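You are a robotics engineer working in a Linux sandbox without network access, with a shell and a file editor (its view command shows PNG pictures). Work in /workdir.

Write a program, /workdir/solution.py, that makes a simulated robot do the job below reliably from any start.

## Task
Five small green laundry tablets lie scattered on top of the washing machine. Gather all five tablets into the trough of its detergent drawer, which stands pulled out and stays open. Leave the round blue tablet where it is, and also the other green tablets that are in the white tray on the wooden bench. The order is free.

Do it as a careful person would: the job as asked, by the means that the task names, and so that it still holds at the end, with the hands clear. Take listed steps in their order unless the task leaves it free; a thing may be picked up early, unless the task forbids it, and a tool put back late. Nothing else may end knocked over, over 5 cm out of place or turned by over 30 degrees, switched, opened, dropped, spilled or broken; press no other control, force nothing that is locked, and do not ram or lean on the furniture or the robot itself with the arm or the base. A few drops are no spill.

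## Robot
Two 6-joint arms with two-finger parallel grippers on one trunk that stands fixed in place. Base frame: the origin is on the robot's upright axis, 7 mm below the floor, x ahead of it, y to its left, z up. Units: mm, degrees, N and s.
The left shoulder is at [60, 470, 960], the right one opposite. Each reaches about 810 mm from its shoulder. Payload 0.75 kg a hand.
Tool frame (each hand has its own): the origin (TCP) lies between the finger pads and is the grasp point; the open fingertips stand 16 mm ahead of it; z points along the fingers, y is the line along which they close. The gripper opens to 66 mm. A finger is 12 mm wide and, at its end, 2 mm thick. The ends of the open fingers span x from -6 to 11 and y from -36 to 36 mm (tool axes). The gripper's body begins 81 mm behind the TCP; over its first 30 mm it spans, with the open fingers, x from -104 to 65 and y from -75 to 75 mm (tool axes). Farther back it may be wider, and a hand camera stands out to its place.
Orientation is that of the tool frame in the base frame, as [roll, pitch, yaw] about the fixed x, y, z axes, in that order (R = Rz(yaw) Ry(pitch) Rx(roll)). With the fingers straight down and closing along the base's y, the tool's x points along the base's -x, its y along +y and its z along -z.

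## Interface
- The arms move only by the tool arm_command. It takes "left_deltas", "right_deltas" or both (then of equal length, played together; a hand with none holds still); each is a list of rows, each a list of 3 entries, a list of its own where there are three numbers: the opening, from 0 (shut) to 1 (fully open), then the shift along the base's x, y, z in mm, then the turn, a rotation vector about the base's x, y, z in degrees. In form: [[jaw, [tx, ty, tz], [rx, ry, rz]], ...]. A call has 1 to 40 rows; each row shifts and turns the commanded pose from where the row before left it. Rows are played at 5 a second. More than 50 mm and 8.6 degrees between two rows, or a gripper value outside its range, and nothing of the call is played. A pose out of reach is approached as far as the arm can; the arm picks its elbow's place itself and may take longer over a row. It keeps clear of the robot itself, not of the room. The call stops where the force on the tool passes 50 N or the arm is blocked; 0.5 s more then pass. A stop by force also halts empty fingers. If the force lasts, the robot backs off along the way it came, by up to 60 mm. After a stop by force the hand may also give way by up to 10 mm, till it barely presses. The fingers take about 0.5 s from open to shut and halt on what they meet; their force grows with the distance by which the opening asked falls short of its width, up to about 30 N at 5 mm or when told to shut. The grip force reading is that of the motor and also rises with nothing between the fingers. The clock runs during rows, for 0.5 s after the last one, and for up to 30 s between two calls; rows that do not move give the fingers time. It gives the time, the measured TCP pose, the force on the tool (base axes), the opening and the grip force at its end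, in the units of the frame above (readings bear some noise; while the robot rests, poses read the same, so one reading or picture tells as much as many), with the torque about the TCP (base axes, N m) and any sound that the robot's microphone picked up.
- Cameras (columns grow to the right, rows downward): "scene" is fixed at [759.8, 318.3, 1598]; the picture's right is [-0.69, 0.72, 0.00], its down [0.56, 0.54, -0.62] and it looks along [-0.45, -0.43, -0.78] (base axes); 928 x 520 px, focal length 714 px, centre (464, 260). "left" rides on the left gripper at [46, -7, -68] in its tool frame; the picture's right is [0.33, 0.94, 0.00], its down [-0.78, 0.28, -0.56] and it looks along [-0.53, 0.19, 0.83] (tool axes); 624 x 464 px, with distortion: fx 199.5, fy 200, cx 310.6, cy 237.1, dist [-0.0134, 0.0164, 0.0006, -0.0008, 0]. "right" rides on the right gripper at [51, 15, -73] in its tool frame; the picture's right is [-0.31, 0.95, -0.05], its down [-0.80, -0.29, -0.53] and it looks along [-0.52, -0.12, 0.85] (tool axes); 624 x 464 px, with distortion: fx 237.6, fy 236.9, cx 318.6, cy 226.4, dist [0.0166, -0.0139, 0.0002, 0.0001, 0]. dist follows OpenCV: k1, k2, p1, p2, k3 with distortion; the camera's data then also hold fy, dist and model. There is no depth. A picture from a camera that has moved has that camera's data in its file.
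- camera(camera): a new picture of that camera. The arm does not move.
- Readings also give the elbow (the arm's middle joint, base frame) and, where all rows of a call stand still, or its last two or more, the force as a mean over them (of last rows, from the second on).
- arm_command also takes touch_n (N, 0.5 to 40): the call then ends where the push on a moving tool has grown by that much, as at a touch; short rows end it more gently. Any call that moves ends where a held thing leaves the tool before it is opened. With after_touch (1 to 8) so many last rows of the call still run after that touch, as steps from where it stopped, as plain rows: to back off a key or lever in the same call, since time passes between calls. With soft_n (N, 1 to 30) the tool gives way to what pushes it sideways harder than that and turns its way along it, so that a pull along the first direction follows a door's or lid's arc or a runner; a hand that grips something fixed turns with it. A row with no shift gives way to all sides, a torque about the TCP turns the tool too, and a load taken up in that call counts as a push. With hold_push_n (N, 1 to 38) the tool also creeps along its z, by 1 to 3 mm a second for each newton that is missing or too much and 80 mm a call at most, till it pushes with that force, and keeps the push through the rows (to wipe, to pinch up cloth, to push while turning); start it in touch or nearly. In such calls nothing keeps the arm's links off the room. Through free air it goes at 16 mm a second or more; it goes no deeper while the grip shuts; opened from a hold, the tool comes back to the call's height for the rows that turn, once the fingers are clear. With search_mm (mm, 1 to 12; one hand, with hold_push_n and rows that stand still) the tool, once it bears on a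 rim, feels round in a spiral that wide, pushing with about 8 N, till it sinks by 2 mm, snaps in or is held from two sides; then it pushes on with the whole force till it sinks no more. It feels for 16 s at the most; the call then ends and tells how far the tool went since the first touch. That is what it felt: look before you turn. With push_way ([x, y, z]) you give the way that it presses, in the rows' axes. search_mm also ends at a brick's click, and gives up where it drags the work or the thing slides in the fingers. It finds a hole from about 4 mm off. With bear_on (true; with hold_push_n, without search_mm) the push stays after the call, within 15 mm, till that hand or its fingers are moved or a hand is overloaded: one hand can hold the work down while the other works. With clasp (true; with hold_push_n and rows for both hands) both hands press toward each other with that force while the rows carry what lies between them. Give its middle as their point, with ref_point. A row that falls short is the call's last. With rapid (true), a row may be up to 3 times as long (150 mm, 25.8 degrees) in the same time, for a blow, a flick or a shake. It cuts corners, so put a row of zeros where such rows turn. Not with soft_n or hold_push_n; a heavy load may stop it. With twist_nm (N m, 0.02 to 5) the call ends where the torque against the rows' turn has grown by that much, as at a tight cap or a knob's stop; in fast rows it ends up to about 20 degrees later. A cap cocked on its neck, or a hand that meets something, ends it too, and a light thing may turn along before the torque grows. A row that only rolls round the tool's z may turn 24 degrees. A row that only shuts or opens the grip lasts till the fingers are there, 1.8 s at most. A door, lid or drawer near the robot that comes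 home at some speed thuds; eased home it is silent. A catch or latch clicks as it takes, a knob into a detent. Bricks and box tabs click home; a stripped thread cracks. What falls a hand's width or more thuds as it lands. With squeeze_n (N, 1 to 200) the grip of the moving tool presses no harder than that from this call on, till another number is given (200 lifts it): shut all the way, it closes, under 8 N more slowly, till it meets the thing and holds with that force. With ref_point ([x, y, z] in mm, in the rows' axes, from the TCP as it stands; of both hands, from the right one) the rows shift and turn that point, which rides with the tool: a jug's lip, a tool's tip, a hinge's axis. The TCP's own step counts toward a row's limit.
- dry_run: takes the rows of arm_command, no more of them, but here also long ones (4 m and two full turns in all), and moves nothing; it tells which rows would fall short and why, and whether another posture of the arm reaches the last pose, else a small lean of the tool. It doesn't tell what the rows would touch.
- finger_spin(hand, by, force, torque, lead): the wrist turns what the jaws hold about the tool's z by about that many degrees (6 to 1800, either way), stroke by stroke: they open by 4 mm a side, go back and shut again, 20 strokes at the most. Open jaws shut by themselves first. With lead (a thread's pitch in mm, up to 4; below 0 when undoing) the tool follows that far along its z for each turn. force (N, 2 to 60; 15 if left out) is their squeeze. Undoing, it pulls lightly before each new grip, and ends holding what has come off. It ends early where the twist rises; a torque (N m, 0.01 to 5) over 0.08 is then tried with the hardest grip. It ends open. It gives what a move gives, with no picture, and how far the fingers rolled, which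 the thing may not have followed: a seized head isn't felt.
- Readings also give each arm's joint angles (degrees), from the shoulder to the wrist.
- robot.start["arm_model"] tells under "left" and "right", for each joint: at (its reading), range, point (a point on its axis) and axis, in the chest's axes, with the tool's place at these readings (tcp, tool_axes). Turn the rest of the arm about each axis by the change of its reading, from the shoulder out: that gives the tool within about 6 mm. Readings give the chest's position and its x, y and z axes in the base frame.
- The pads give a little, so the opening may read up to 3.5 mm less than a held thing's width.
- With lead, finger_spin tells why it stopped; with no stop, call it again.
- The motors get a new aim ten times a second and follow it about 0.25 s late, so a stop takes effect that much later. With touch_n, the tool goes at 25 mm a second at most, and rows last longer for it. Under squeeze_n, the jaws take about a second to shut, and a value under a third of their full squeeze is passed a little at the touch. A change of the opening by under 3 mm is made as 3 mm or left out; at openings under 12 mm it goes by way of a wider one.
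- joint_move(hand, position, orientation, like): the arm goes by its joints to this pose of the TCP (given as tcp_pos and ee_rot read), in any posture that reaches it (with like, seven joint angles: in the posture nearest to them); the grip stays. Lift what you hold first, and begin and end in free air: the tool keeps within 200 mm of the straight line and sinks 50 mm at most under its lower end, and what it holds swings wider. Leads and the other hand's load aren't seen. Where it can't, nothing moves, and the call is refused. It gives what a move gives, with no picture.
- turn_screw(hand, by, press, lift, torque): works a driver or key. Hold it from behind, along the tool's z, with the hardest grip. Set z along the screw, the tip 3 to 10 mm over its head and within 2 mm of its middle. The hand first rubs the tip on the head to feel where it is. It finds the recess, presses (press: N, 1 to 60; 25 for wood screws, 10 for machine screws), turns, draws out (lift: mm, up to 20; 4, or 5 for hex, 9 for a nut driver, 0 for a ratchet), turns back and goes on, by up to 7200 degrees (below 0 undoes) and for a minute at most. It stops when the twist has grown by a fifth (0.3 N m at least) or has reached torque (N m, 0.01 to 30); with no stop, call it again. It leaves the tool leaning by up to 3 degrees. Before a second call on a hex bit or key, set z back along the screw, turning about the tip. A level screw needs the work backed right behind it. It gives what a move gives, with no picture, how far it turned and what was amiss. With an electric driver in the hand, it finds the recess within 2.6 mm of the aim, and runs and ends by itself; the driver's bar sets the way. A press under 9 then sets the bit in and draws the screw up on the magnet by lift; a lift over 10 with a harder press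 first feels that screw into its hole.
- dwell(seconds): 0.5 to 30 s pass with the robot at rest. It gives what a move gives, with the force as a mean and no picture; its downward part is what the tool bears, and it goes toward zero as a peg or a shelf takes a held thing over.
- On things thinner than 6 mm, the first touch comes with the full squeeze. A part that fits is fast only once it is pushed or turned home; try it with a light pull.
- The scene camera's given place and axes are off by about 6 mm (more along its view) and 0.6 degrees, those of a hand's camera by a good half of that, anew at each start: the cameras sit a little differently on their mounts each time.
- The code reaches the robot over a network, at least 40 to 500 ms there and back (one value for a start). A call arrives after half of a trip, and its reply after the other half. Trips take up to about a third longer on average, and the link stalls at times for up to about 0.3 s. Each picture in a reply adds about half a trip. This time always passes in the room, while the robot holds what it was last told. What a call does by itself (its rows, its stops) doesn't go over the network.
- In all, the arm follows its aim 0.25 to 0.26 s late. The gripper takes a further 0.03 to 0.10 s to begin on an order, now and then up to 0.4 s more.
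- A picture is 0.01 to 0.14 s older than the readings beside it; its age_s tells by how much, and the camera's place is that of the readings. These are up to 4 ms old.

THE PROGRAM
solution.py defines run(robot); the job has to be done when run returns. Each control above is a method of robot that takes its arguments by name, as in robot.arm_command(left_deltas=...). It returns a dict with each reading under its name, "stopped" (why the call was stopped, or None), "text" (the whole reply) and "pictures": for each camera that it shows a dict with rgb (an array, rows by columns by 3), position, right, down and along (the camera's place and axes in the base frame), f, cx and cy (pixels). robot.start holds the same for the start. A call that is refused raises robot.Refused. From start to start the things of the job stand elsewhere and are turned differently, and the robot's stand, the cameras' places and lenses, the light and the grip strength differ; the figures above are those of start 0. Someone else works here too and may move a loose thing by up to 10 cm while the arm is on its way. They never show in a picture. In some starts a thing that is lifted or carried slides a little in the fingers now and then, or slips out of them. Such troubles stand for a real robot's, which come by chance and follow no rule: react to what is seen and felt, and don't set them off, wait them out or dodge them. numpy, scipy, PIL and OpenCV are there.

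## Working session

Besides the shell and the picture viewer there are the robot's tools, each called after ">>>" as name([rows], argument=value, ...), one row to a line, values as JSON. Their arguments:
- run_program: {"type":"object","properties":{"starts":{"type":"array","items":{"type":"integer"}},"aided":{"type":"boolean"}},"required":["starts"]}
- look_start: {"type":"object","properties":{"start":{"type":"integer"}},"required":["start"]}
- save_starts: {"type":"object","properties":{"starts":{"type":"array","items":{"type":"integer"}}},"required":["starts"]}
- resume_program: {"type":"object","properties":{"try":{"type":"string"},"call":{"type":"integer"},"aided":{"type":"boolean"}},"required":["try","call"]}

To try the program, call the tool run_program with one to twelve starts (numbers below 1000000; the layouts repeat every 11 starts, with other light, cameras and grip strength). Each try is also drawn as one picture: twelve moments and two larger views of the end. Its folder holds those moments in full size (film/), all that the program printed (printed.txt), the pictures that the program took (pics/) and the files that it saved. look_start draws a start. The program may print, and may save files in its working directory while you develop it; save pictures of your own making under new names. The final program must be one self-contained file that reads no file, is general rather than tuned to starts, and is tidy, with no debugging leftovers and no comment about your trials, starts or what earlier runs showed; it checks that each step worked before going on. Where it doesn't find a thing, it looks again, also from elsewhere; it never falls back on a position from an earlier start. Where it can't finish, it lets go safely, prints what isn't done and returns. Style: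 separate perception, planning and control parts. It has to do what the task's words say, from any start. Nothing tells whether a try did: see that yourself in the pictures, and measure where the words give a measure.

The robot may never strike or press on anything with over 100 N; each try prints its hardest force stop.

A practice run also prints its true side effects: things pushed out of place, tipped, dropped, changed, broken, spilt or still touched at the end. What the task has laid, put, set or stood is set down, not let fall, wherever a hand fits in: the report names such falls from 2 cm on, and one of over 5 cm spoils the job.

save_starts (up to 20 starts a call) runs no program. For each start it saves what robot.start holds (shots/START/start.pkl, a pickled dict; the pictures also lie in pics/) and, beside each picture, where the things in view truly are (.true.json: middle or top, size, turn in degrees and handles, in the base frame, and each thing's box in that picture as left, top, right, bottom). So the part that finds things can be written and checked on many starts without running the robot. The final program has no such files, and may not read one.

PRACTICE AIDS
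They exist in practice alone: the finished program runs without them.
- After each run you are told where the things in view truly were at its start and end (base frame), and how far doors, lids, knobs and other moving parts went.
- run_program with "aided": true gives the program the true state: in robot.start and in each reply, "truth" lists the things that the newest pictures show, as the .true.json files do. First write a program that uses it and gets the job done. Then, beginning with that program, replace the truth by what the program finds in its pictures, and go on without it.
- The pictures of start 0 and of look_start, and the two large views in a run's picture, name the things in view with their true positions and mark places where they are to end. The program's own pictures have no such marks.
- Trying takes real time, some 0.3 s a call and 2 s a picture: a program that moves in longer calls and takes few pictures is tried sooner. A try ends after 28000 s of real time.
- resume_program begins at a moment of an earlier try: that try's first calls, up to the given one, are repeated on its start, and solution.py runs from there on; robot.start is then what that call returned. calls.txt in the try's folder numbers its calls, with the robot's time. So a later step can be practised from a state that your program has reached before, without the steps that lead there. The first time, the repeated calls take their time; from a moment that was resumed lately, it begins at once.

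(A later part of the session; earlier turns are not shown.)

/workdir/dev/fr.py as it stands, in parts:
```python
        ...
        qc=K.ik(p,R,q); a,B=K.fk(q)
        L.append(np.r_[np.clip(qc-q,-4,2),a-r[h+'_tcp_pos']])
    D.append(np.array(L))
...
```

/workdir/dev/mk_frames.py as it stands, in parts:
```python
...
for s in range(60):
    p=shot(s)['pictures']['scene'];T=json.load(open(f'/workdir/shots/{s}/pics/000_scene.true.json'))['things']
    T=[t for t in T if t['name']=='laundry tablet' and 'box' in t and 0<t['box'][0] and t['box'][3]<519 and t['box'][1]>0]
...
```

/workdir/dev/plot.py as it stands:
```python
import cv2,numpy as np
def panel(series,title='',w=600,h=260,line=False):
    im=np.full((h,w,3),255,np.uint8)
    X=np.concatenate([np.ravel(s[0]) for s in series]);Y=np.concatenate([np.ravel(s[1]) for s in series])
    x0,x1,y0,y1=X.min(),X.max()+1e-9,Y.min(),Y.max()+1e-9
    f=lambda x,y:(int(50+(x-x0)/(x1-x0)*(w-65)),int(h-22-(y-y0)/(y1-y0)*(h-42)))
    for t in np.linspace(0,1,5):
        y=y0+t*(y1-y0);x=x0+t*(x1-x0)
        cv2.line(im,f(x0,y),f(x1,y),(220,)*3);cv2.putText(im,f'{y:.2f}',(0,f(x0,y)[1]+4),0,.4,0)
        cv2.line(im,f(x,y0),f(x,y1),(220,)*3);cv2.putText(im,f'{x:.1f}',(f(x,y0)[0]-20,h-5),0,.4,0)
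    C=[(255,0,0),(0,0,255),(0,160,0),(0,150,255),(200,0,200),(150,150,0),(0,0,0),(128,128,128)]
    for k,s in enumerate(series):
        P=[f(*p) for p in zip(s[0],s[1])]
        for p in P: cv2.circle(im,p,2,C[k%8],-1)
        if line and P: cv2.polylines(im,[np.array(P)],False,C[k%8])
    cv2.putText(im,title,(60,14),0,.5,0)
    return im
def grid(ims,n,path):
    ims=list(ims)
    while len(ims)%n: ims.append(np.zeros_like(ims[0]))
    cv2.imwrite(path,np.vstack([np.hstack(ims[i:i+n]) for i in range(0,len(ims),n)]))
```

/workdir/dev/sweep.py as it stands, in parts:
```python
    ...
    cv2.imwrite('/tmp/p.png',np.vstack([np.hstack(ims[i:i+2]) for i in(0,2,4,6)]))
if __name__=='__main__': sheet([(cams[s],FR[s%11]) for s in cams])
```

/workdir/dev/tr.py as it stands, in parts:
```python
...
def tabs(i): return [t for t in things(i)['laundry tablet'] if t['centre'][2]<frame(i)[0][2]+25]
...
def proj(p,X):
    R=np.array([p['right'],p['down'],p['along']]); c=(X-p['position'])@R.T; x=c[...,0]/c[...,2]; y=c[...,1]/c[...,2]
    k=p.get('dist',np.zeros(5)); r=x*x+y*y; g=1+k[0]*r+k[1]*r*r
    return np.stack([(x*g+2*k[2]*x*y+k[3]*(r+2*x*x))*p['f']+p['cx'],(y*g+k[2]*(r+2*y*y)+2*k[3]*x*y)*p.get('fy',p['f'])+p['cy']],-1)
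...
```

View /tmp/p.png

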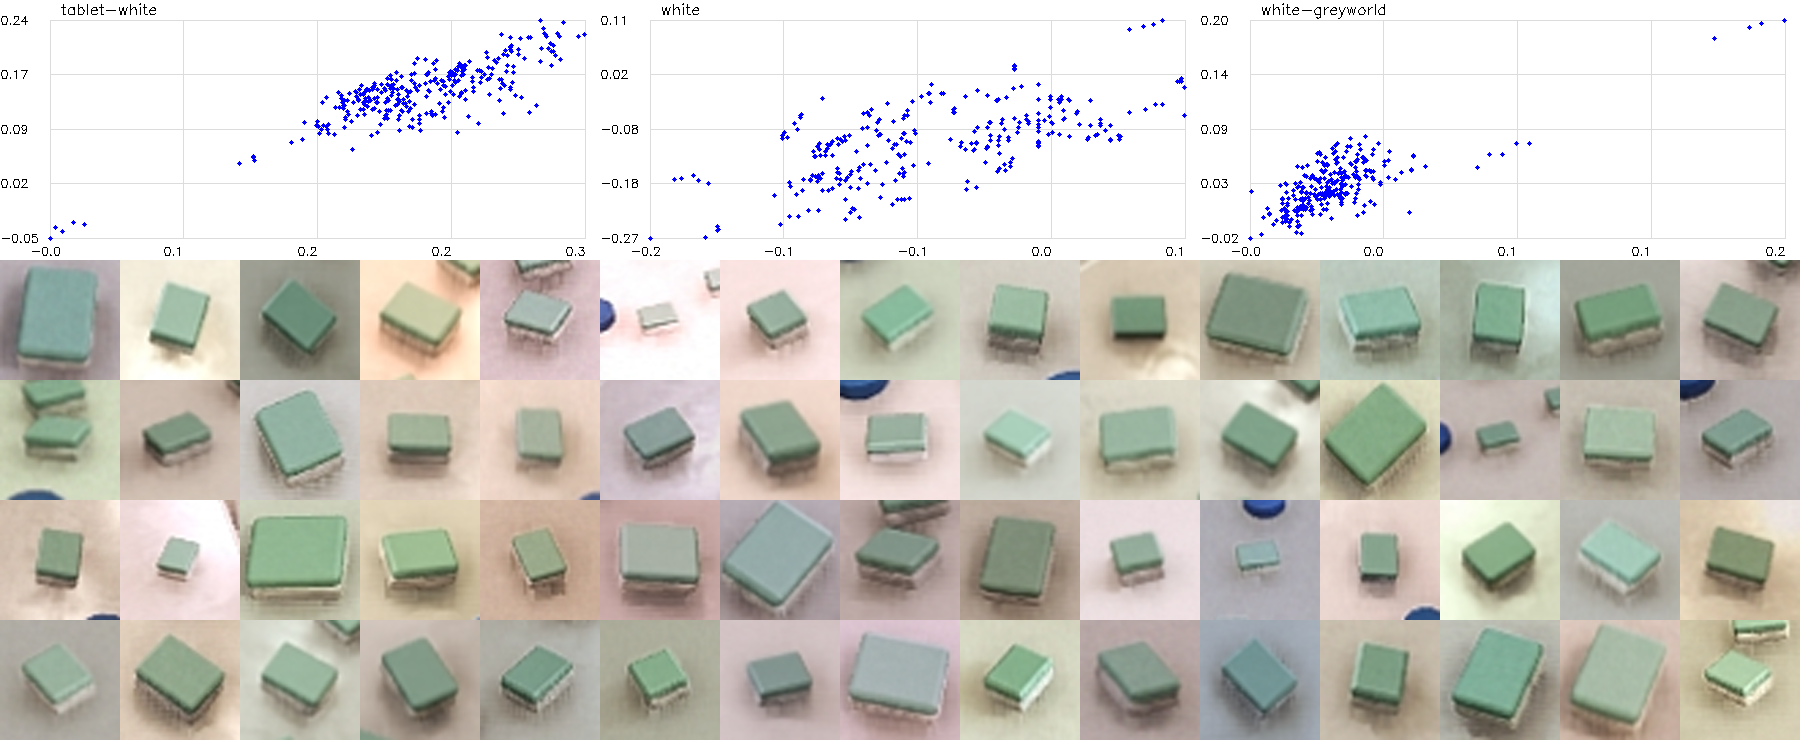

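```bash
cd /workdir; mkdir -p src; cat > src/a_geometry.py <<'E'
"""Gather the five laundry tablets from the washing machine's top into its detergent drawer.

Units are mm and degrees. The machine's frame has its origin on the front edge of the top, over the
middle of the drawer: x runs into the machine, y to the robot's left, z up.
"""
import itertools
from dataclasses import dataclass, field

import cv2
import numpy as np
from scipy import ndimage
from scipy.spatial.transform import Rotation

# ======================================================================================
# Shapes and geometry
# ======================================================================================

HANDS = ("left", "right")
TABLET_COUNT = 5
TABLET = np.array([36.0, 28.0, 17.0])
GREEN_LAYER = 9.0           # the upper part of a tablet is green, the rest white
TABLET_BEVEL = 2.0
BLUE_RADIUS, BLUE_HEIGHT = 20.0, 18.0

TOP_HEIGHT = 864.0          # the machine's nominal height; the true one is measured
TOP_DEPTH, TOP_LEFT, TOP_RIGHT = 578.0, 105.0, -492.0
FASCIA = 19.0               # the control panel and the drawer's front stand out this far
PANEL_HALF, PANEL_TOP, PANEL_FOOT = 104.5, -5.0, -110.0
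TROUGH_HALF, TROUGH_FRONT, TROUGH_WALL = 81.0, 12.0, 3.0
RIM, FLOOR = -36.0, -99.0

JAW_SPAN = 66.0
TIP = 16.0                  # the fingertips stand this far ahead of the TCP
UP = np.array([0.0, 0.0, 1.0])


def turn(vector):
    """Rotation matrix of a rotation vector."""
    return cv2.Rodrigues(np.radians(np.asarray(vector, float)))[0]


def turn_vector(matrix):
    return Rotation.from_matrix(matrix[:3, :3]).as_rotvec(degrees=True)


def frame(position=(0, 0, 0), rotation=np.eye(3)):
    pose = np.eye(4)
    pose[:3, :3], pose[:3, 3] = rotation, position
    return pose


def upright(x, y, z, yaw):
    return frame((x, y, z), turn(UP * yaw))


def nudge(six):
    """Frame of a small shift and turn."""
    return frame(six[:3], turn(six[3:]))


def shifted(pose, offset):
    return frame(pose[:3, 3] + offset, pose[:3, :3])


def inverse(pose):
    return frame(-pose[:3, :3].T @ pose[:3, 3], pose[:3, :3].T)


def apply(pose, points):
    return np.asarray(points) @ pose[:3, :3].T + pose[:3, 3]


def difference(to, start):
    """Shift and rotation vector that lead from one pose to another."""
    return to[:3, 3] - start[:3, 3], turn_vector(to[:3, :3] @ start[:3, :3].T)


def between(start, end, share):
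    shift, vector = difference(end, start)
    return frame(start[:3, 3] + share * shift, turn(share * vector) @ start[:3, :3])


def length(vector):
    return np.linalg.norm(vector, axis=-1)


def unit(vector):
    return vector / np.maximum(length(vector), 1e-9)[..., None]


def heading(vector):
    return float(np.degrees(np.arctan2(vector[1], vector[0])))


def wrap(angle, period=360.0):
    return (angle + period / 2) % period - period / 2


def tool_axes(azimuth, tilt=0.0, roll=0.0):
    """Fingers that point down, swung forward toward an azimuth by tilt and sideways by roll."""
    return turn(UP * azimuth) @ turn((roll, 0, 0)) @ turn((0, -tilt, 0)) @ np.diag([-1.0, 1.0, -1.0])


class Chain:
    """Kinematics of one arm."""

    JOINTS = [0, 1, 3, 4, 5, 6]

    def __init__(self, start, hand):
        model = start["arm_model"][hand]
        chest = frame(start["chest position"], np.array(start["chest axes"]).T)
        self.zero = np.array(model["at"])[self.JOINTS]
        self.limits = np.array(model["range"])[self.JOINTS]
        self.points = apply(chest, model["point"])[self.JOINTS]
        self.axes = unit(np.array(model["axis"])[self.JOINTS]) @ chest[:3, :3].T
        axes = Rotation.from_matrix(np.array(model["tool_axes"]).T).as_matrix()
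        self.tool = chest @ frame(model["tcp"], axes)
        self.shoulder, elbow, wrist = self.points[[1, 2, 4]]
        self.span = length(elbow - self.shoulder) + length(wrist - elbow)
        self.wrist_in_tool = apply(inverse(self.tool), wrist)

    def links(self, joints):
        """The tool's pose, and a point and the axis of each joint."""
        pose, points, axes = np.eye(4), [], []
        for point, axis, angle in zip(self.points, self.axes, joints - self.zero):
            points.append(apply(pose, point))
            axes.append(pose[:3, :3] @ axis)
            rotation = turn(axis * angle)
            pose = pose @ frame(point - rotation @ point, rotation)
        return pose @ self.tool, np.array(points), np.array(axes)

    def pose(self, joints):
        return self.links(joints)[0]

    def solve(self, goal, seed):
        """Joint angles near the seed that give the pose, or come closest to it."""
        joints = np.array(seed, float)
        for _ in range(40):
            pose, points, axes = self.links(joints)
            error = np.concatenate(difference(goal, pose))
            if np.abs(error).max() < 0.005:
                break
            jacobian = np.hstack([np.radians(np.cross(axes, pose[:3, 3] - points)), axes]).T
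            step = np.linalg.solve(jacobian.T @ jacobian + 1e-3 * np.eye(6), jacobian.T @ error)
            joints += step * min(1.0, 15.0 / np.abs(step).max())
        return joints

    def slack(self, pose):
        """How much farther the wrist could go from the shoulder."""
        return self.span - length(apply(pose, self.wrist_in_tool) - self.shoulder)

    def load(self, joints):
        """Rough torque of the arm's own weight on each joint, in N m."""
        pose, points, axes = self.links(joints)
        lumps = [(1, (points[1] + points[2]) / 2, 8.0), (2, (points[2] + points[4]) / 2, 7.5),
                 (5, apply(pose, (-15, 0, -125)), 8.0)]
        torque = np.zeros(6)
        for last, place, weight in lumps:
            arms = np.cross((place - points[:last + 1]) / 1000, -weight * UP)
            torque[:last + 1] += np.sum(arms * axes[:last + 1], axis=1)
        return torque


E
cat > src/b_pictures.py <<'E'
# ======================================================================================
# Perception: what single pictures show
# ======================================================================================

class Picture:
    """One picture with its lens. A view is the pose of the camera in the frame of the points."""

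    def __init__(self, data):
        self.rgb = np.asarray(data["rgb"], np.float32)
        self.size = np.array(self.rgb.shape[1::-1])
        axes = Rotation.from_matrix(np.array([data["right"], data["down"], data["along"]]).T)
        self.stated = frame(data["position"], axes.as_matrix())
        self.focal = np.array([data["f"], data.get("fy", data["f"])])
        self.centre = np.array([data["cx"], data["cy"]]) - 0.5
        self.dist = np.array(data.get("dist", np.zeros(5)), float)
        self.smooth = cv2.GaussianBlur(self.rgb, (0, 0), 0.7)
        self.log = np.log(self.smooth + 8)
        self.brightness = self.smooth.max(axis=2)
        self.dark = self.brightness < 0.36 * np.percentile(self.brightness, 85)

    def project(self, view, points):
        """Pixels of points; NaN for those behind the camera or far outside its field."""
        local = apply(inverse(view), points)
        depth = np.where(local[..., 2] > 0.4 * length(local), local[..., 2], np.nan)
        x, y = local[..., 0] / depth, local[..., 1] / depth
        k1, k2, p1, p2, k3 = self.dist
        r2 = x * x + y * y
        gain = 1 + r2 * (k1 + r2 * (k2 + r2 * k3))
        bent = [x * gain + 2 * p1 * x * y + p2 * (r2 + 2 * x * x),
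                y * gain + 2 * p2 * x * y + p1 * (r2 + 2 * y * y)]
        return np.stack(bent, axis=-1) * self.focal + self.centre

    def on_plane(self, view, pixels, height):
        """Where the rays of pixels meet a level plane; NaN where they miss it."""
        flat = (np.asarray(pixels, float).reshape(-1, 1, 2) - self.centre) / self.focal
        flat = cv2.undistortPoints(flat, np.eye(3), self.dist)[:, 0]
        rays = np.column_stack([flat, np.ones(len(flat))]) @ view[:3, :3].T
        reach = (height - view[2, 3]) / np.where(rays[:, 2] < -0.02, rays[:, 2], np.nan)
        return view[:3, 3] + rays * np.where(reach > 0, reach, np.nan)[:, None]

    def holds(self, pixels, border=2):
        return np.all((pixels >= border) & (pixels <= self.size - 1 - border), axis=-1)

    @staticmethod
    def sample(image, pixels):
        """Values of an image at pixels of any shape; zero outside it."""
        flat = np.nan_to_num(pixels, nan=-99.0).reshape(-1, 2)
        grid = np.zeros((-(-max(len(flat), 1) // 1024) * 1024, 2), np.float32)
        grid[:len(flat)] = flat
        values = cv2.remap(image.astype(np.float32, copy=False), grid.reshape(-1, 1024, 2), None, cv2.INTER_LINEAR)
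        return values.reshape(len(grid), -1)[:len(flat)].reshape(pixels.shape[:-1] + image.shape[2:])

    def profiles(self, image, pixels, normals, offsets, breadth):
        """Values along the normals, each a mean over a strip of that half breadth."""
        tangents = normals[:, ::-1] * (1, -1)
        grid = (pixels[:, None, None] + offsets[None, :, None, None] * normals[:, None, None]
                + np.arange(-breadth, breadth + 1)[None, None, :, None] * tangents[:, None, None])
        return self.sample(image, grid).mean(axis=2)

    def edge_maps(self, blur, ways=12):
        """For each direction of a normal, how near each pixel is to a straight edge (0 to 1)."""
        grey = self.log.mean(axis=2)
        dx, dy = cv2.Sobel(grey, -1, 1, 0) / 8, cv2.Sobel(grey, -1, 0, 1) / 8
        y, x = np.mgrid[-9:10, -9:10]
        maps = []
        for angle in np.arange(ways) * np.pi / ways:
            c, s = np.cos(angle), np.sin(angle)
            kernel = np.exp(-(x * c + y * s) ** 2 / 0.6 - (y * c - x * s) ** 2 / 40).astype(np.float32)
            across = np.abs(cv2.filter2D(dx * c + dy * s, -1, kernel / kernel.sum()))
            along = np.abs(cv2.filter2D(dy * c - dx * s, -1, kernel / kernel.sum()))
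            strength = np.maximum(across - 2.5 * along - 0.002, 0).astype(np.float32)
            strength = cv2.dilate(strength / (strength + 0.015), np.ones((blur | 1, blur | 1), np.uint8))
            maps.append(cv2.GaussianBlur(strength, (0, 0), blur / 2))
        return np.array(maps)

    def edge_support(self, maps, pixels, tangents):
        """Values of edge_maps at pixels for edges that run along the tangents; NaN outside."""
        inside = self.holds(pixels) & np.isfinite(tangents).all(axis=-1)
        column, row = np.moveaxis(np.where(inside[..., None], pixels + 0.5, 0).astype(int), -1, 0)
        angle = np.nan_to_num(np.arctan2(tangents[..., 0], -tangents[..., 1]))
        way = np.round(angle * len(maps) / np.pi).astype(int) % len(maps)
        return np.where(inside, maps[way, row, column], np.nan)


def machine_boxes(opening):
    """The solid parts of the machine and its drawer, as lower and upper corners."""
    front, outer, foot = TROUGH_FRONT - opening, TROUGH_HALF + TROUGH_WALL, FLOOR - 5
    return np.array([
        [(0, TOP_RIGHT, -850), (TOP_DEPTH, TOP_LEFT, 0)],
        [(-FASCIA, TOP_RIGHT, PANEL_FOOT), (0, -PANEL_HALF - 2, PANEL_TOP)],
        [(-FASCIA - opening, -PANEL_HALF, PANEL_FOOT), (-1 - opening, PANEL_HALF, PANEL_TOP)],
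        [(front - TROUGH_WALL, -outer, foot), (front, outer, RIM)],
        [(front, -outer, foot), (0, -TROUGH_HALF, RIM)],
        [(front, TROUGH_HALF, foot), (0, outer, RIM)],
        [(front, -outer, foot), (0, outer, FLOOR)]], float)


def in_sight(eye, points, opening):
    """Which points the machine and its drawer don't hide from an eye."""
    boxes = machine_boxes(opening)
    boxes[:3] += [[2, 2, 2], [-2, -2, -4]]
    rays = unit(eye - points)[:, None, None] + 1e-9
    reach = (boxes[None] - points[:, None, None]) / rays
    enter, leave = reach.min(axis=2).max(axis=2), reach.max(axis=2).min(axis=2)
    return ~((leave > np.maximum(enter, 5.0)) & (enter < length(eye - points)[:, None])).any(axis=1)


@dataclass
class Edges:
    """Points on the machine's edges; those that slide are given with the drawer shut."""
    points: np.ndarray
    ways: np.ndarray
    slides: np.ndarray
    lines: np.ndarray

    def __getitem__(self, keep):
        return Edges(self.points[keep], self.ways[keep], self.slides[keep], self.lines[keep])

    def at(self, opening):
        return self.points - np.outer(self.slides, (opening, 0, 0))


def machine_edges(spacing):
    outer, wall = TROUGH_HALF + TROUGH_WALL, TROUGH_FRONT - TROUGH_WALL
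    fixed = [((0, -100, -3), (0, 98, -3)), ((-FASCIA, TOP_RIGHT + 10, -6), (-FASCIA, -112, -6)),
             ((8, TOP_LEFT, -3), (TOP_DEPTH - 8, TOP_LEFT, -3)), ((8, TOP_RIGHT, -3), (380, TOP_RIGHT, -3)),
             ((TOP_DEPTH, -280, -1), (TOP_DEPTH, 98, -1))]
    sliding = [((x, -98, PANEL_TOP - 1), (x, 98, PANEL_TOP - 1)) for x in (1 - FASCIA, -2)]
    sliding += [((x, -74, RIM), (x, 74, RIM)) for x in (wall, TROUGH_FRONT)]
    for side in (-1, 1):
        sliding += [((18, side * y, RIM), (190, side * y, RIM)) for y in (outer, TROUGH_HALF)]
        sliding += [((18, side * (outer - 1.5), FLOOR - 5), (190, side * (outer - 1.5), FLOOR - 5)),
                    ((-14, side * PANEL_HALF, PANEL_TOP - 1), (-6, side * PANEL_HALF, PANEL_TOP - 1))]
    rows = []
    for line, (start, end) in enumerate(np.array(fixed + sliding, float)):
        count = max(1, round(length(end - start) / spacing))
        rows += [(start + (end - start) * (k + 0.5) / count, unit(end - start), line >= len(fixed), line)
                 for k in range(count)]
    return Edges(*map(np.array, zip(*rows)))


@dataclass
class EdgeMatches:
    """Model edges with the steps in the picture that might be theirs."""
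    edges: Edges
    pixels: np.ndarray
    normals: np.ndarray
    offsets: np.ndarray
    weights: np.ndarray


def match_edges(picture, view, opening, reach, hidden):
    """Look along the normal of each visible model edge for steps in brightness or colour."""
    edges = FINE_EDGES
    points = edges.at(opening)
    pixels = picture.project(view, points)
    keep = (picture.holds(pixels, 8) & in_sight(view[:3, 3], points, opening)
            & ~(edges.slides & (points[:, 0] > -12)) & (picture.sample(hidden, pixels) < 0.1))
    edges, points, pixels = edges[keep], points[keep], pixels[keep]
    _, thin = np.unique(np.column_stack([edges.lines, pixels // 9]), axis=0, return_index=True)
    edges, points, pixels = edges[thin], points[thin], pixels[thin]
    normals = np.nan_to_num(unit(picture.project(view, points + edges.ways) - pixels))[:, ::-1] * (1, -1)
    offsets = np.arange(-reach - 1, reach + 1.1, 0.5)
    slope = np.gradient(picture.profiles(picture.log, pixels, normals, offsets, 4), 0.5, axis=1)
    grey = slope.mean(axis=2)
    strength = np.hypot(grey, 1.5 * length(slope - grey[..., None]))
    before, here, after = strength[:, :-2], strength[:, 1:-1], strength[:, 2:]
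    places = pixels[:, None] + offsets[1:-1, None] * normals[:, None]
    peak = ((here > before) & (here >= after) & (here > 0.008) & picture.holds(places, 6)
            & (picture.sample(hidden, places) < 0.1))
    exact = offsets[1:-1] + 0.25 * (after - before) / np.maximum(2 * here - before - after, 1e-9) * peak
    nearby = np.maximum(ndimage.maximum_filter1d(here, 15, axis=1), 1e-9)
    weights = np.where(peak, here / (here + 0.02) * np.minimum(1, 2 * here / nearby) ** 2, 0)
    best = np.argsort(-weights, axis=1)[:, :5]
    return EdgeMatches(edges, pixels, normals, np.take_along_axis(exact, best, 1), np.take_along_axis(weights, best, 1))


FINE_EDGES = machine_edges(4.0)


class Colours:
    """Tablet green and tablet blue in a picture, judged against the machine's white."""

    def __init__(self, picture, view=None):
        tint = picture.log[..., 1:] - picture.log[..., :1]
        usable = ~picture.dark & (picture.brightness < 248)
        white = np.median(tint[usable], axis=0) if usable.any() else np.zeros(2)
        if view is not None:
            grid = np.mgrid[15:330:5, TOP_RIGHT + 40:TOP_LEFT - 10:5, 0:1].reshape(3, -1).T
            pixels = picture.project(view, grid)
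            pixels = pixels[picture.sample(usable, pixels) > 0.99]
            if len(pixels) > 60:
                white = np.median(picture.sample(tint, pixels), axis=0)
        self.greenness, blueness = np.moveaxis(tint - white.astype(np.float32), -1, 0)
        green, blue = (cv2.GaussianBlur(image, (0, 0), 0.8) for image in (self.greenness, blueness))
        mint = (green > 0.085) & (blue > 0.1 * green - 0.02) & (blue < 1.08 * green) & ~picture.dark
        self.green = cv2.morphologyEx(mint.astype(np.uint8), cv2.MORPH_OPEN, np.ones((3, 3), np.uint8))
        self.blue = (blue > 0.55) & (blue > green + 0.25) & (picture.smooth[..., 2] > 35)


def tablet_hull():
    """Points on the rounded corners of a tablet's green layer, from the middle of its foot."""
    ball = unit(np.array([p for p in itertools.product(range(4), repeat=3) if sum(p) == 3], float))
    half = np.array([TABLET[0], TABLET[1], GREEN_LAYER]) / 2
    corners = [(half - TABLET_BEVEL + TABLET_BEVEL * ball) * signs for signs in itertools.product((-1, 1), repeat=3)]
    return np.vstack(corners) + UP * (TABLET[2] - GREEN_LAYER / 2)


TABLET_HULL = tablet_hull()


@dataclass
class Outline:
    """Points of a tablet (in its own frame) and the pixels of its green border that they match."""
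    points: np.ndarray
    pixels: np.ndarray
    normals: np.ndarray
    share: float

    def misfit(self, picture, view, pose):
        pixels = picture.project(view, apply(pose, self.points))
        return np.nan_to_num(np.sum((pixels - self.pixels) * self.normals, axis=1), nan=50.0)


def match_outline(picture, colours, view, pose, reach_mm, count=56):
    """Find the border of the green near the outline that a tablet at this pose would have."""
    corners = picture.project(view, apply(pose, TABLET_HULL))
    if not np.isfinite(corners).all():
        return None
    ring = cv2.convexHull(corners.astype(np.float32), returnPoints=False)[:, 0]
    ring = np.append(ring, ring[0])
    sides = np.diff(corners[ring], axis=0)
    run = np.append(0, np.cumsum(length(sides)))
    stops = (np.arange(count) + 0.5) * run[-1] / count
    points = np.column_stack([np.interp(stops, run, column) for column in TABLET_HULL[ring].T])
    pixels = picture.project(view, apply(pose, points))
    normals = unit(sides)[np.searchsorted(run, stops) - 1, ::-1] * (1, -1)
    normals *= np.sign(np.sum(normals * (pixels - pixels.mean(axis=0)), axis=1))[:, None]

    inner = np.vstack([pixels + (pixels.mean(axis=0) - pixels) * share for share in (0.25, 0.5, 0.75)])
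    inner = inner[picture.sample(colours.green, inner) > 0.99]
    if len(inner) < 12:
        return None
    level = np.median(picture.sample(colours.greenness, inner)) / 2
    reach = max(2.5, reach_mm * run[-1] / 125)
    offsets = np.linspace(-reach, reach, 2 * int(2 * reach) + 1)
    excess = picture.profiles(colours.greenness, pixels, normals, offsets, 1) - level
    cost = np.where((excess[:, :-1] > 0) & (excess[:, 1:] <= 0), np.abs(offsets[:-1]), np.inf)
    rows, step = np.arange(count), cost.argmin(axis=1)
    share = excess[rows, step] / np.maximum(excess[rows, step] - excess[rows, step + 1], 1e-6)
    found = pixels + normals * (offsets[step] + np.clip(share, 0, 1) * (offsets[1] - offsets[0]))[:, None]
    keep = (np.isfinite(cost[rows, step]) & picture.holds(found, 4)
            & (picture.sample(picture.dark, found + 3 * normals) < 0.3)
            & (picture.sample(colours.green, found - 2.5 * normals) > 0.5))
    return Outline(points[keep], found[keep], normals[keep], keep.mean()) if keep.sum() >= 10 else None


def least_squares(residuals, start, rounds=4):
    """Gauss-Newton steps on a vector of residuals."""
    x = np.array(start, float)
    for _ in range(rounds):
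        here = residuals(x)
        jacobian = np.column_stack([(residuals(x + 0.01 * axis) - here) / 0.01 for axis in np.eye(len(x))])
        x -= np.linalg.solve(jacobian.T @ jacobian + 1e-9 * np.eye(len(x)), jacobian.T @ here)
    return x


def soften(residuals):
    """Residuals whose squares grow only slowly beyond 2, so that outliers count little."""
    return np.sign(residuals) * 2 * np.sqrt(np.log1p(residuals ** 2 / 4))


E
cat > dev/lib.py <<'E'
import glob,pickle,sys,time
for _f in sorted(glob.glob('/workdir/src/*.py')): exec(compile(open(_f).read(),_f,'exec'))
import tr
from plot import panel,grid
np.set_printoptions(precision=1,suppress=True,linewidth=200)
FR,CAMS=pickle.load(open('/workdir/dev/frames.pkl','rb'))
def true_machine(s):
    O,yaw,o=FR[s%11]; return upright(*O,yaw)@frame((-88,0,0)),o
_tt={}
def true_tabs(s):
    if s%11 not in _tt:
        M,_=true_machine(s)
        _tt[s%11]=[inverse(M)@upright(*t['centre'][:2],M[2,3],t['yaw']) for t in tr.tabs(s)]
    return _tt[s%11]
def dots(im,px,col,z=1,r=1):
    for p in np.reshape(px,(-1,2)):
        if np.isfinite(p).all() and abs(p).max()<5000: cv2.circle(im,(int((p[0]+.5)*z),int((p[1]+.5)*z)),r,col,-1)
def bgr(p,z=1): return cv2.resize(p.rgb[...,::-1].astype(np.uint8),None,fx=z,fy=z,interpolation=cv2.INTER_CUBIC)
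E
cat > dev/t1.py <<'E'
from lib import *
def fit(p,view0,o,tabs,hand=True):
    hidden=cv2.dilate(p.dark.astype(np.uint8),np.ones((9,9))) if hand else cv2.erode(p.dark.astype(np.uint8),np.ones((7,7)))
    col=Colours(p,view0); x=np.zeros(6)
    if hand:
        maps=p.edge_maps(7); E=machine_edges(12); P=E.at(o); k=in_sight(view0[:3,3],P,o)&~(E.slides&(P[:,0]>-12)); P=P[k];W=E.ways[k]
        maps=np.where(hidden>0,.25,maps)
        g=cv2.GaussianBlur(col.green.astype(np.float32),(0,0),4); C=np.array([t[:3,3]+UP*13 for t in tabs])
        best=-1e9
        for w in itertools.product(np.arange(-9,9.1,1.5),np.arange(-9,9.1,1.5),np.arange(-6,6.1,2)):
            v=view0@nudge([0,0,0,*w]);px=p.project(v,P)
            s=np.nansum(p.edge_support(maps,px,p.project(v,P+W)-px)-.25)+15*p.sample(g,p.project(v,C)).sum()
            if s>best: best=s;x[3:]=w
    for sig in (8,6,4,3,2,1.5,1.2,1.2):
        v=view0@nudge(x); m=match_edges(p,v,o,int(2.5*sig)+1,hidden)
        w=m.weights*np.exp(-m.offsets**2/2/sig**2); tot=w.sum(1); off=(w*m.offsets).sum(1)/(tot+1e-9); wt=np.sqrt(tot/(tot+.15))
        outs=[(t,match_outline(p,col,v,t,sig*2)) for t in tabs]; outs=[(t,u) for t,u in outs if u]
        def parts(x):
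            v=view0@nudge(x)
            return np.nan_to_num(np.sum((p.project(v,m.edges.at(o))-m.pixels)*m.normals,1))-off,[u.misfit(p,v,t) for t,u in outs]
        def res(x):
            a,b=parts(x); return np.concatenate([a*wt/sig]+[soften(r/sig)*.6 for r in b]+[x/[12,12,12,4,4,4]])
        x=least_squares(res,x,2)
    return view0@nudge(x),m,off,wt,outs,parts(x)
if __name__=='__main__':
  D={}
  for s in (0,8,14,21):
    st,log=pickle.load(open(f'../runs/006_start{s}/log.pkl','rb')); M,o=true_machine(s); ims=[];D[s]=[]
    for k,(h,_,_,r) in enumerate(log):
        if h not in r['pictures']: continue
        p=Picture(r['pictures'][h]); v0=inverse(M)@p.stated
        v,m,off,wt,outs,(a,b)=fit(p,v0,o,true_tabs(s))
        T=frame(r[h+'_tcp_pos'],Rotation.from_euler('xyz',r[h+'_ee_rot'],degrees=True).as_matrix()); Tt=M@v@inverse(p.stated)@T
        if s==0: print(k,h,*difference(Tt,T),len(a),round(np.mean(wt**2),2),len(b),round(np.sqrt(np.mean(np.concatenate(b+[[0]])**2)),2))
        D[s].append((k,h,v,T,Tt,np.mean(wt**2)))
        im=bgr(p);dots(im,p.project(v,m.edges.at(o)),(0,0,255))
        for t,u in outs: dots(im,p.project(v,apply(t,u.points)),(255,0,255),r=0)
        ims.append(im)
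    grid(ims[0::3][:12],3,f'/tmp/f{s}.png')
  pickle.dump(D,open('fit1.pkl','wb'))
E
cd dev; time python3 t1.py
```

```text
0 left [2.4 4.1 0.9] [0.8 3.3 0.8] 133 0.81 5 0.84
1 left [-1.8  4.3  0.5] [1.4 2.7 1.4] 136 0.76 4 1.08
2 left [-1.3  3.6  0.7] [1.2 2.8 1.7] 113 0.73 4 1.12
3 left [-2.   3.7  1.1] [1.1 2.9 1.9] 174 0.67 4 1.13
4 left [-0.5  3.7  0.7] [1.  2.9 1.6] 144 0.78 5 1.0
5 left [-0.6  2.9  4.5] [1.2 3.2 1.9] 173 0.69 4 0.96
6 left [-2.2  4.3 -0.3] [1.2 2.4 1.4] 138 0.75 3 1.1
7 left [0.9 3.4 6.9] [0.8 4.2 2.2] 164 0.68 4 1.01
8 left [-4.7  6.8  2. ] [0.9 2.8 1.3] 149 0.7 1 1.35
9 left [ 1.6  2.6 -4. ] [-0.3  3.4  1. ] 37 0.86 1 0.87
10 left [-0.2  3.2  0.8] [0.4 3.4 0.6] 82 0.84 5 1.05
11 left [ 4.5  6.3 -4.3] [-0.2  3.1  1.7] 45 0.86 2 1.23
12 left [ 3.7  1.8 -3.3] [-0.2  3.6  0.8] 34 0.86 2 0.85
13 left [-0.5  4.4  0.6] [0.7 3.3 0.6] 77 0.84 4 0.96
14 left [ 3.4  3.3 -4.8] [0.  3.5 0.9] 37 0.85 1 1.12
15 left [ 1.6  2.6 -1.5] [-0.2  3.3  1.2] 42 0.86 1 0.52
16 left [ 1.9  3.2 -1.3] [-0.3  3.2  1.3] 50 0.86 3 0.91
17 left [3.3 2.3 1.9] [0.4 4.7 2.2] 113 0.71 4 1.6
18 left [0.  3.3 0.6] [0.6 3.5 0.2] 49 0.86 4 0.96
19 left [1.5 1.  1.6] [-0.5  3.5 -0.8] 45 0.85 4 1.17
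20 left [-0.3  3.5  0.2] [0.4 3.4 0.7] 68 0.82 5 1.26
21 left [-0.5  3.8 -0.4] [0.4 3.2 0.7] 38 0.76 3 1.03
22 left [ 6.3  6.5 -4.9] [0.1 3.6 0.9] 44 0.85 1 1.32
24 right [ 7.1 -0.4  5.4] [-1.5  0.6 -1. ] 231 0.64 4 1.31
25 right [1.  5.1 1.1] [-1.  -0.8 -1.4] 214 0.75 2 1.17
26 right [-3.1  6.   0.1] [-1.4 -0.5 -1.1] 131 0.74 1 1.25
27 right [2.  5.1 0.6] [-0.9 -1.  -1.5] 222 0.76 1 1.28
28 right [ 0.1  5.6 -1.4] [-1.6  0.5 -0.8] 33 0.8 3 1.26
29 right [3.7 7.  7.4] [ 0.7 -0.6 -0.8] 59 0.8 1 1.09
30 right [ 2.6  4.7 -0.4] [-1.4 -0.2 -0.9] 38 0.85 3 1.01
31 right [ 1.6  5.9 -1.3] [-1.4 -0.3 -1.6] 109 0.84 3 1.35
32 right [4.4 3.3 1.8] [-0.4 -1.  -0.8] 33 0.86 4 1.21
33 right [-6.9 11.   6.7] [-1.3  0.   0.8] 45 0.79 1 0.46
34 right [ 2.   4.4 -0.1] [-1.8 -0.6 -1.5] 116 0.83 3 1.13
35 right [-1.1  9.5  2.5] [-0.8 -0.1 -1. ] 41 0.84 3 2.55
36 right [-2.6  7.  -2.5] [-1.9  1.2 -0.5] 45 0.77 4 1.29
37 right [0.3 5.4 0.4] [-1.8 -0.2 -1.1] 88 0.82 3 1.25
38 right [2.8 3.8 0.3] [-1.3 -0.4 -1.3] 95 0.76 4 1.21
39 right [16.4 -5.4 -6.1] [3.5 1.  3.1] 24 0.56 2 1.65
40 right [ 1.3  5.6 -1.4] [-1.5  0.7 -0.6] 30 0.73 2 1.33
41 right [-5.4  5.7  5.6] [-1.6  0.1  5.4] 47 0.67 1 1.66
42 right [ 2.1 -4.5  2.2] [-1.1 -1.9 -2.1] 49 0.85 1 0.29
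43 right [ 5.  -2.7  0. ] [-1.7 -0.8 -1.7] 51 0.81 2 0.9
44 right [ 5.6 -1.  -0.6] [-1.9 -0.6 -1.8] 59 0.81 2 1.2
45 right [ 4.8  0.4 -0.8] [-1.4 -1.  -1.7] 75 0.86 3 1.26
46 right [ 3.4  2.5 -1.8] [-1.7 -0.9 -1.5] 103 0.85 3 1.36
47 right [1.5 3.3 0.2] [-2.4 -0.8 -1.7] 63 0.85 4 1.15
48 right [-0.9  3.1  1.3] [-2.8 -0.9 -1.7] 56 0.83 4 1.08
49 right [0.6 1.7 2.4] [-3.3  0.5 -0.8] 137 0.64 3 1.48
real	1m43.853s
user	1m43.156s
sys	0m0.888s
```

View /tmp/f8.png

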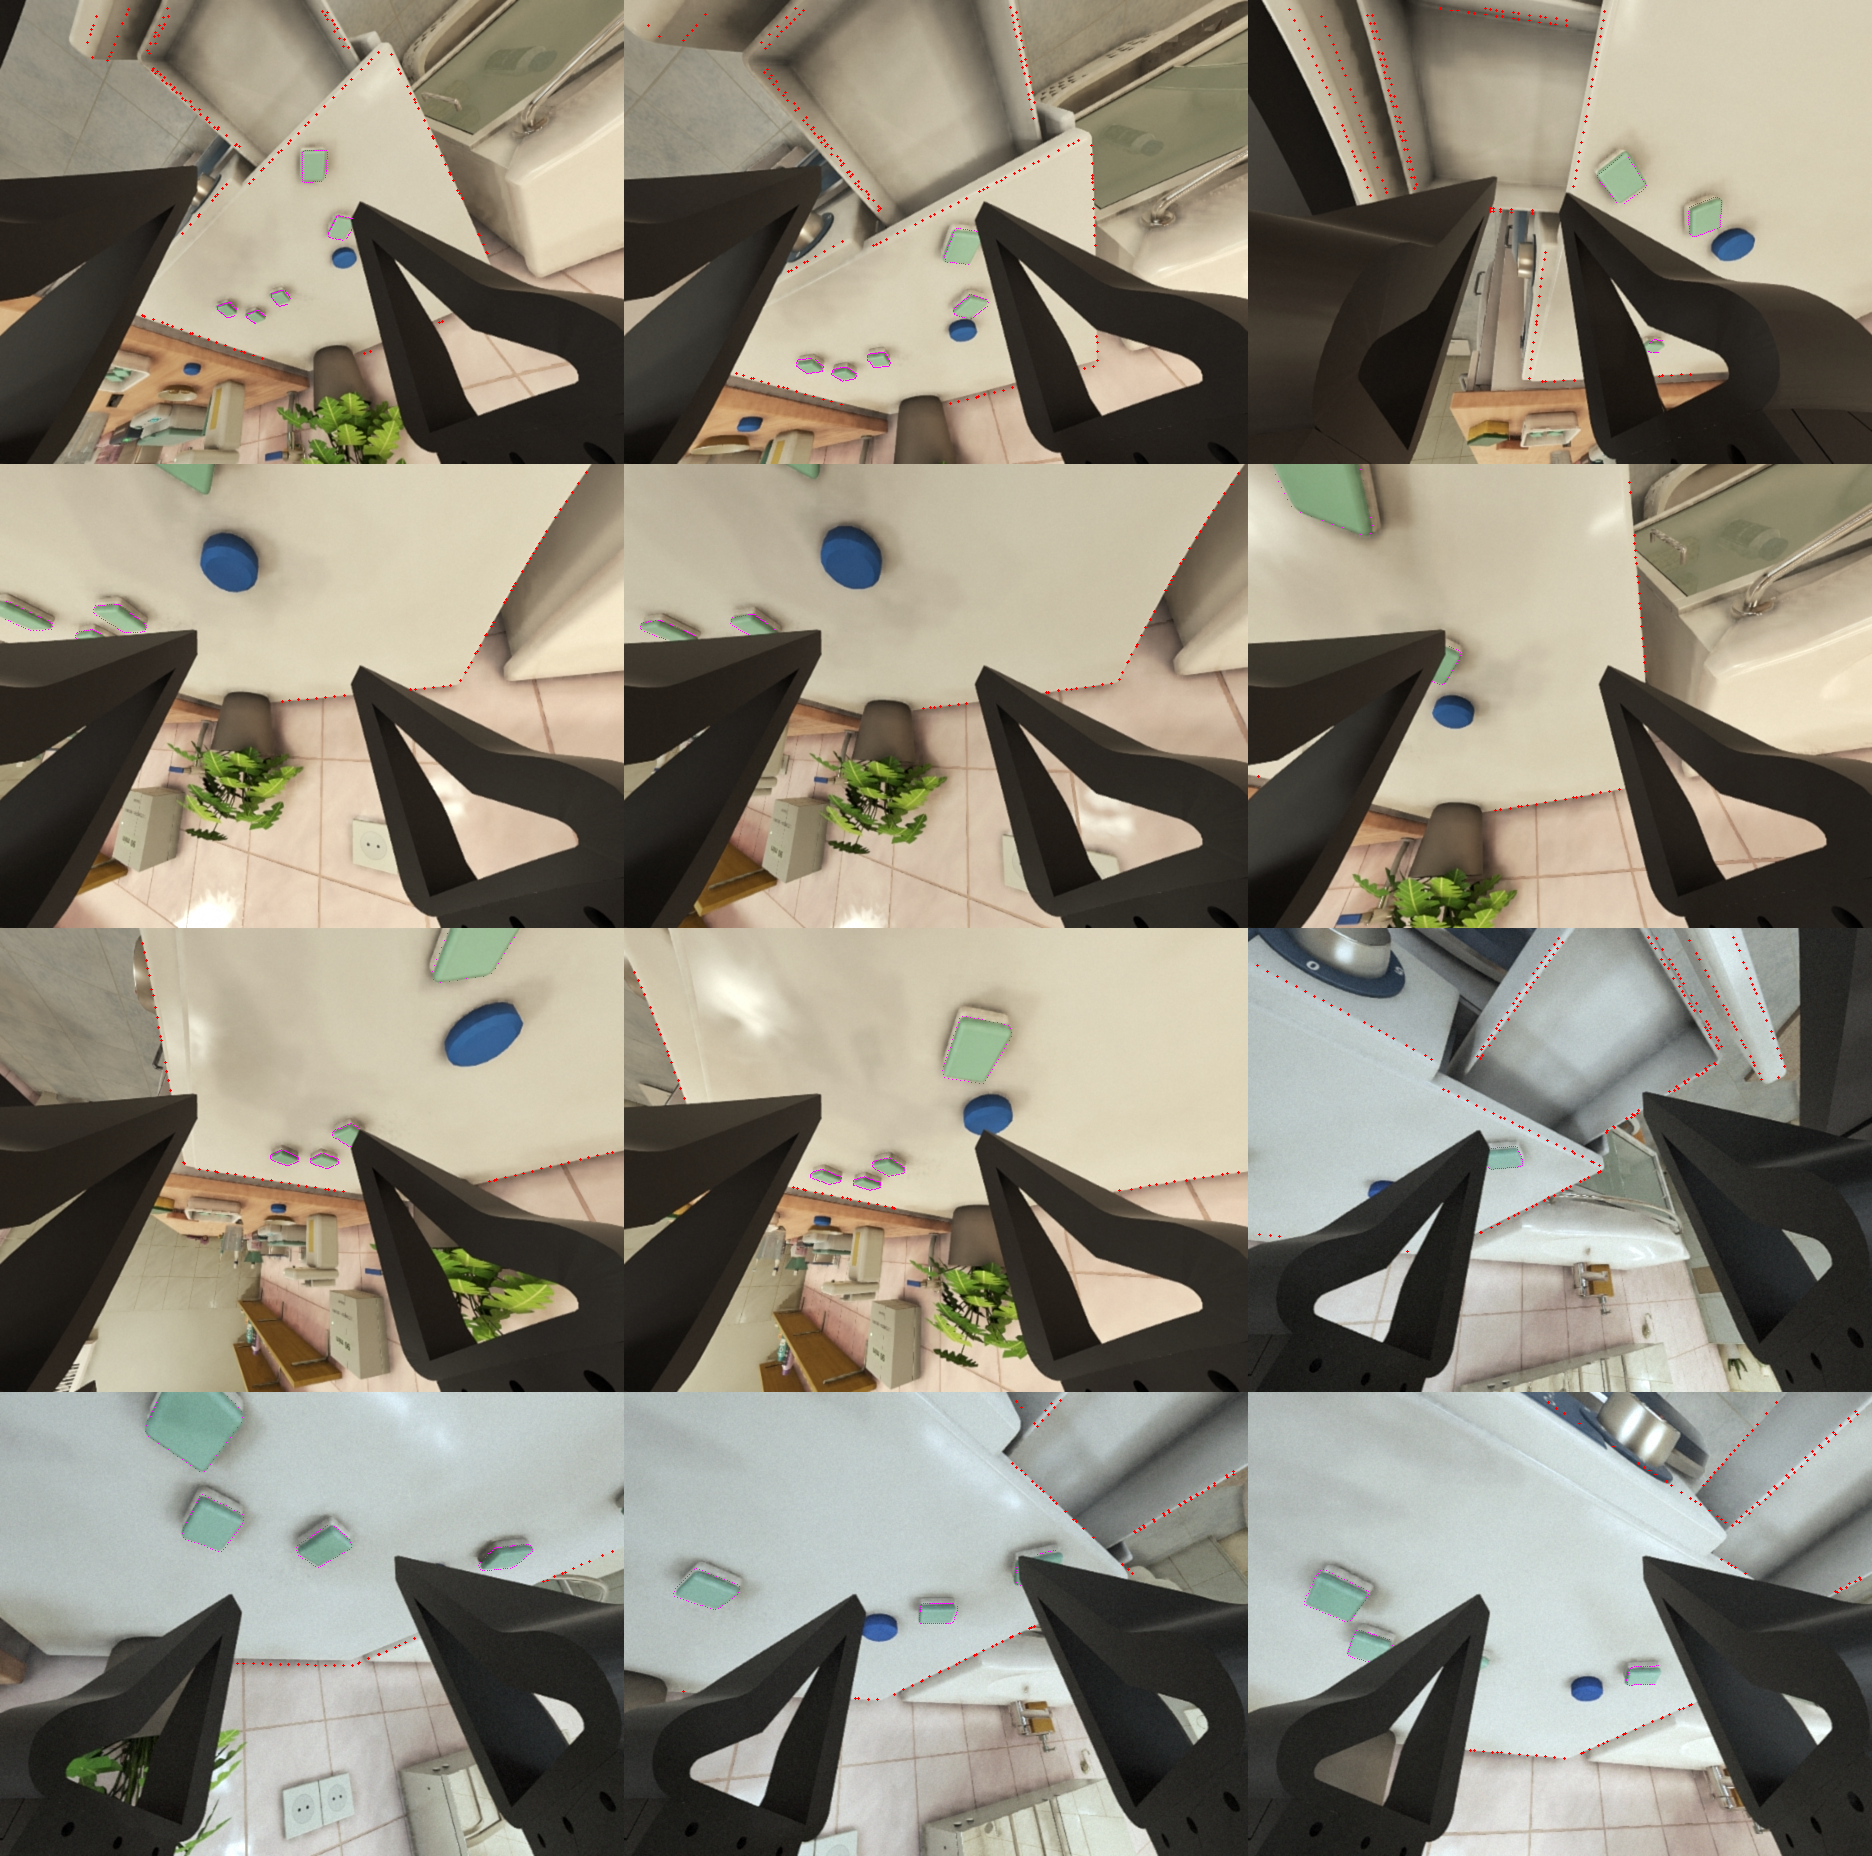

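```bash
cd /workdir/dev; cat > t2.py <<'E'
import lib
from lib import *
D=pickle.load(open('fit1.pkl','rb'))
PRI=np.r_[[2]*6,[.3]*6,[6]*3,[1.5]*3,[6]*3]
def model(ch,q,T,p,x,load):
    A=ch.pose(q+x[:6]+x[6:12]*load)@inverse(ch.pose(q))
    return shifted(A@p.stated@nudge(x[12:18]),x[18:21])
sets=[]
for s in D:
    st,log=pickle.load(open(f'../runs/006_start{s}/log.pkl','rb')); M,o=true_machine(s)
    for H in HANDS:
        ch=Chain(st,H);V=[]
        for k,h,v,T,Tt,g in D[s]:
            if h!=H: continue
            r=log[k][3];p=Picture(r['pictures'][h]);q=ch.solve(T,np.array(r[h+'_joint angles'])[ch.JOINTS])
            V.append(dict(k=k,p=p,q=q,T=T,v=v,load=ch.load(q),col=Colours(p,v),hid=cv2.dilate(p.dark.astype(np.float32),np.ones((9,9)))))
        Mi=inverse(M)
        def res(x): return np.concatenate([soften(np.concatenate(difference(Mi@model(ch,a['q'],a['T'],a['p'],x,a['load']),a['v']))/[2,2,2,.4,.4,.4]) for a in V]+[x/PRI])
        x=least_squares(res,np.zeros(21),8)
        sets.append(dict(s=s,H=H,ch=ch,V=V,x=x,Mi=Mi,o=o))
def view(S,a,x): return S['Mi']@model(S['ch'],a['q'],a['T'],a['p'],x,a['load'])
def set_tab(g):
    lib.TABLET=np.array([g[0],g[1],17.]);lib.GREEN_LAYER=g[2];lib.TABLET_BEVEL=g[3];lib.TABLET_HULL=tablet_hull()
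def tabfit(g):
    set_tab(g);E=[];Z=[]
    for S in sets:
        for a in S['V'][::2]:
            v=view(S,a,S['x'])
            for t in true_tabs(S['s']):
                if length(v[:3,3]-t[:3,3])>190: continue
                y=np.zeros(4);ok=True
                for reach in(6,3):
                    u=match_outline(a['p'],a['col'],v,t@upright(*y),reach)
                    if not u or u.share<.85: ok=False;break
                    y=least_squares(lambda y:soften(u.misfit(a['p'],v,t@upright(*y))),y,2)
                if ok: E.append(np.std(u.misfit(a['p'],v,t@upright(*y))));Z.append(y[2])
    return len(E),np.round([np.median(E),np.median(Z),np.std(Z)],3).tolist()
if __name__=='__main__':
    for g in [(36,28,9,2),(36,28,8,2),(36,28,7,2),(36,28,6,2),(36,28,5,2),(36,28,7,3),(36,28,6,3),(36,28,8,3),(36,28,7,1.5),(35,27,7,2),(34,26,7,2),(34,26,6,2)]: print(g,tabfit(g))
    a=sets[0]['V']; ims=[]
    for S in sets:
      best=None
      for a in S['V']:
        v=view(S,a,S['x'])
        for t in true_tabs(S['s']):
            px=a['p'].project(v,t[:3,3]+UP*10); d=length(v[:3,3]-t[:3,3])
            if a['p'].holds(px,60) and (v[2,3]/d)<.75 and a['col'].green[int(px[1]),int(px[0])] and (best is None or d<best[0]): best=(d,a,px)
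      ims.append(cv2.resize(cv2.getRectSubPix(bgr(best[1]['p']),(110,110),tuple(map(float,best[2]))),(440,440),interpolation=cv2.INTER_CUBIC))
    grid(ims,4,'/tmp/p.png')
E
time python3 t2.py
```

```text
(36, 28, 9, 2) (34, [0.367, -5.272, 2.064])
(36, 28, 8, 2) (33, [0.281, -4.367, 1.83])
(36, 28, 7, 2) (32, [0.264, -3.525, 1.578])
(36, 28, 6, 2) (32, [0.318, -2.151, 1.336])
(36, 28, 5, 2) (31, [0.426, -0.606, 1.282])
(36, 28, 7, 3) (31, [0.192, -0.528, 1.437])
(36, 28, 6, 3) (32, [0.315, 0.925, 1.331])
(36, 28, 8, 3) (33, [0.139, -1.857, 1.611])
(36, 28, 7, 1.5) (33, [0.32, -4.652, 1.668])
(35, 27, 7, 2) (31, [0.23, 0.404, 1.954])
(34, 26, 7, 2) (28, [0.239, 4.793, 2.19])
(34, 26, 6, 2) (28, [0.319, 5.674, 2.077])Traceback (most recent call last):
  File "/workdir/dev/t2.py", line 48, in <module>
    ims.append(cv2.resize(cv2.getRectSubPix(bgr(best[1]['p']),(110,110),tuple(map(float,best[2]))),(440,440),interpolation=cv2.INTER_CUBIC))
                                                ~~~~^^^
TypeError: 'NoneType' object is not subscriptable

real	0m17.548s
user	0m15.149s
sys	0m2.561s
```

```bash
cd /workdir/dev; cat > t3.py <<'E'
from t2 import *
for g in [(36,28,8,3.5),(36,28,8,4),(36,28,8.5,4),(36,28,8.5,3.5),(35,27,8,3),(35.5,27.5,8,3),(35,27,7.5,3),(35,27,8,3.5),(35.3,27.4,8.5,3)]: print(g,tabfit(g))
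E
python3 t3.py
```

```text
(36, 28, 8, 3.5) (32, [0.15, -0.347, 1.586])
(36, 28, 8, 4) (33, [0.224, 1.147, 1.595])
(36, 28, 8.5, 4) (33, [0.217, 0.568, 1.658])
(36, 28, 8.5, 3.5) (33, [0.152, -1.016, 1.651])
(35, 27, 8, 3) (31, [0.147, 2.308, 2.046])
(35.5, 27.5, 8, 3) (33, [0.148, 0.01, 1.832])
(35, 27, 7.5, 3) (31, [0.16, 2.904, 1.979])
(35, 27, 8, 3.5) (32, [0.181, 3.684, 2.077])
(35.3, 27.4, 8.5, 3) (33, [0.193, 0.114, 1.986])
```

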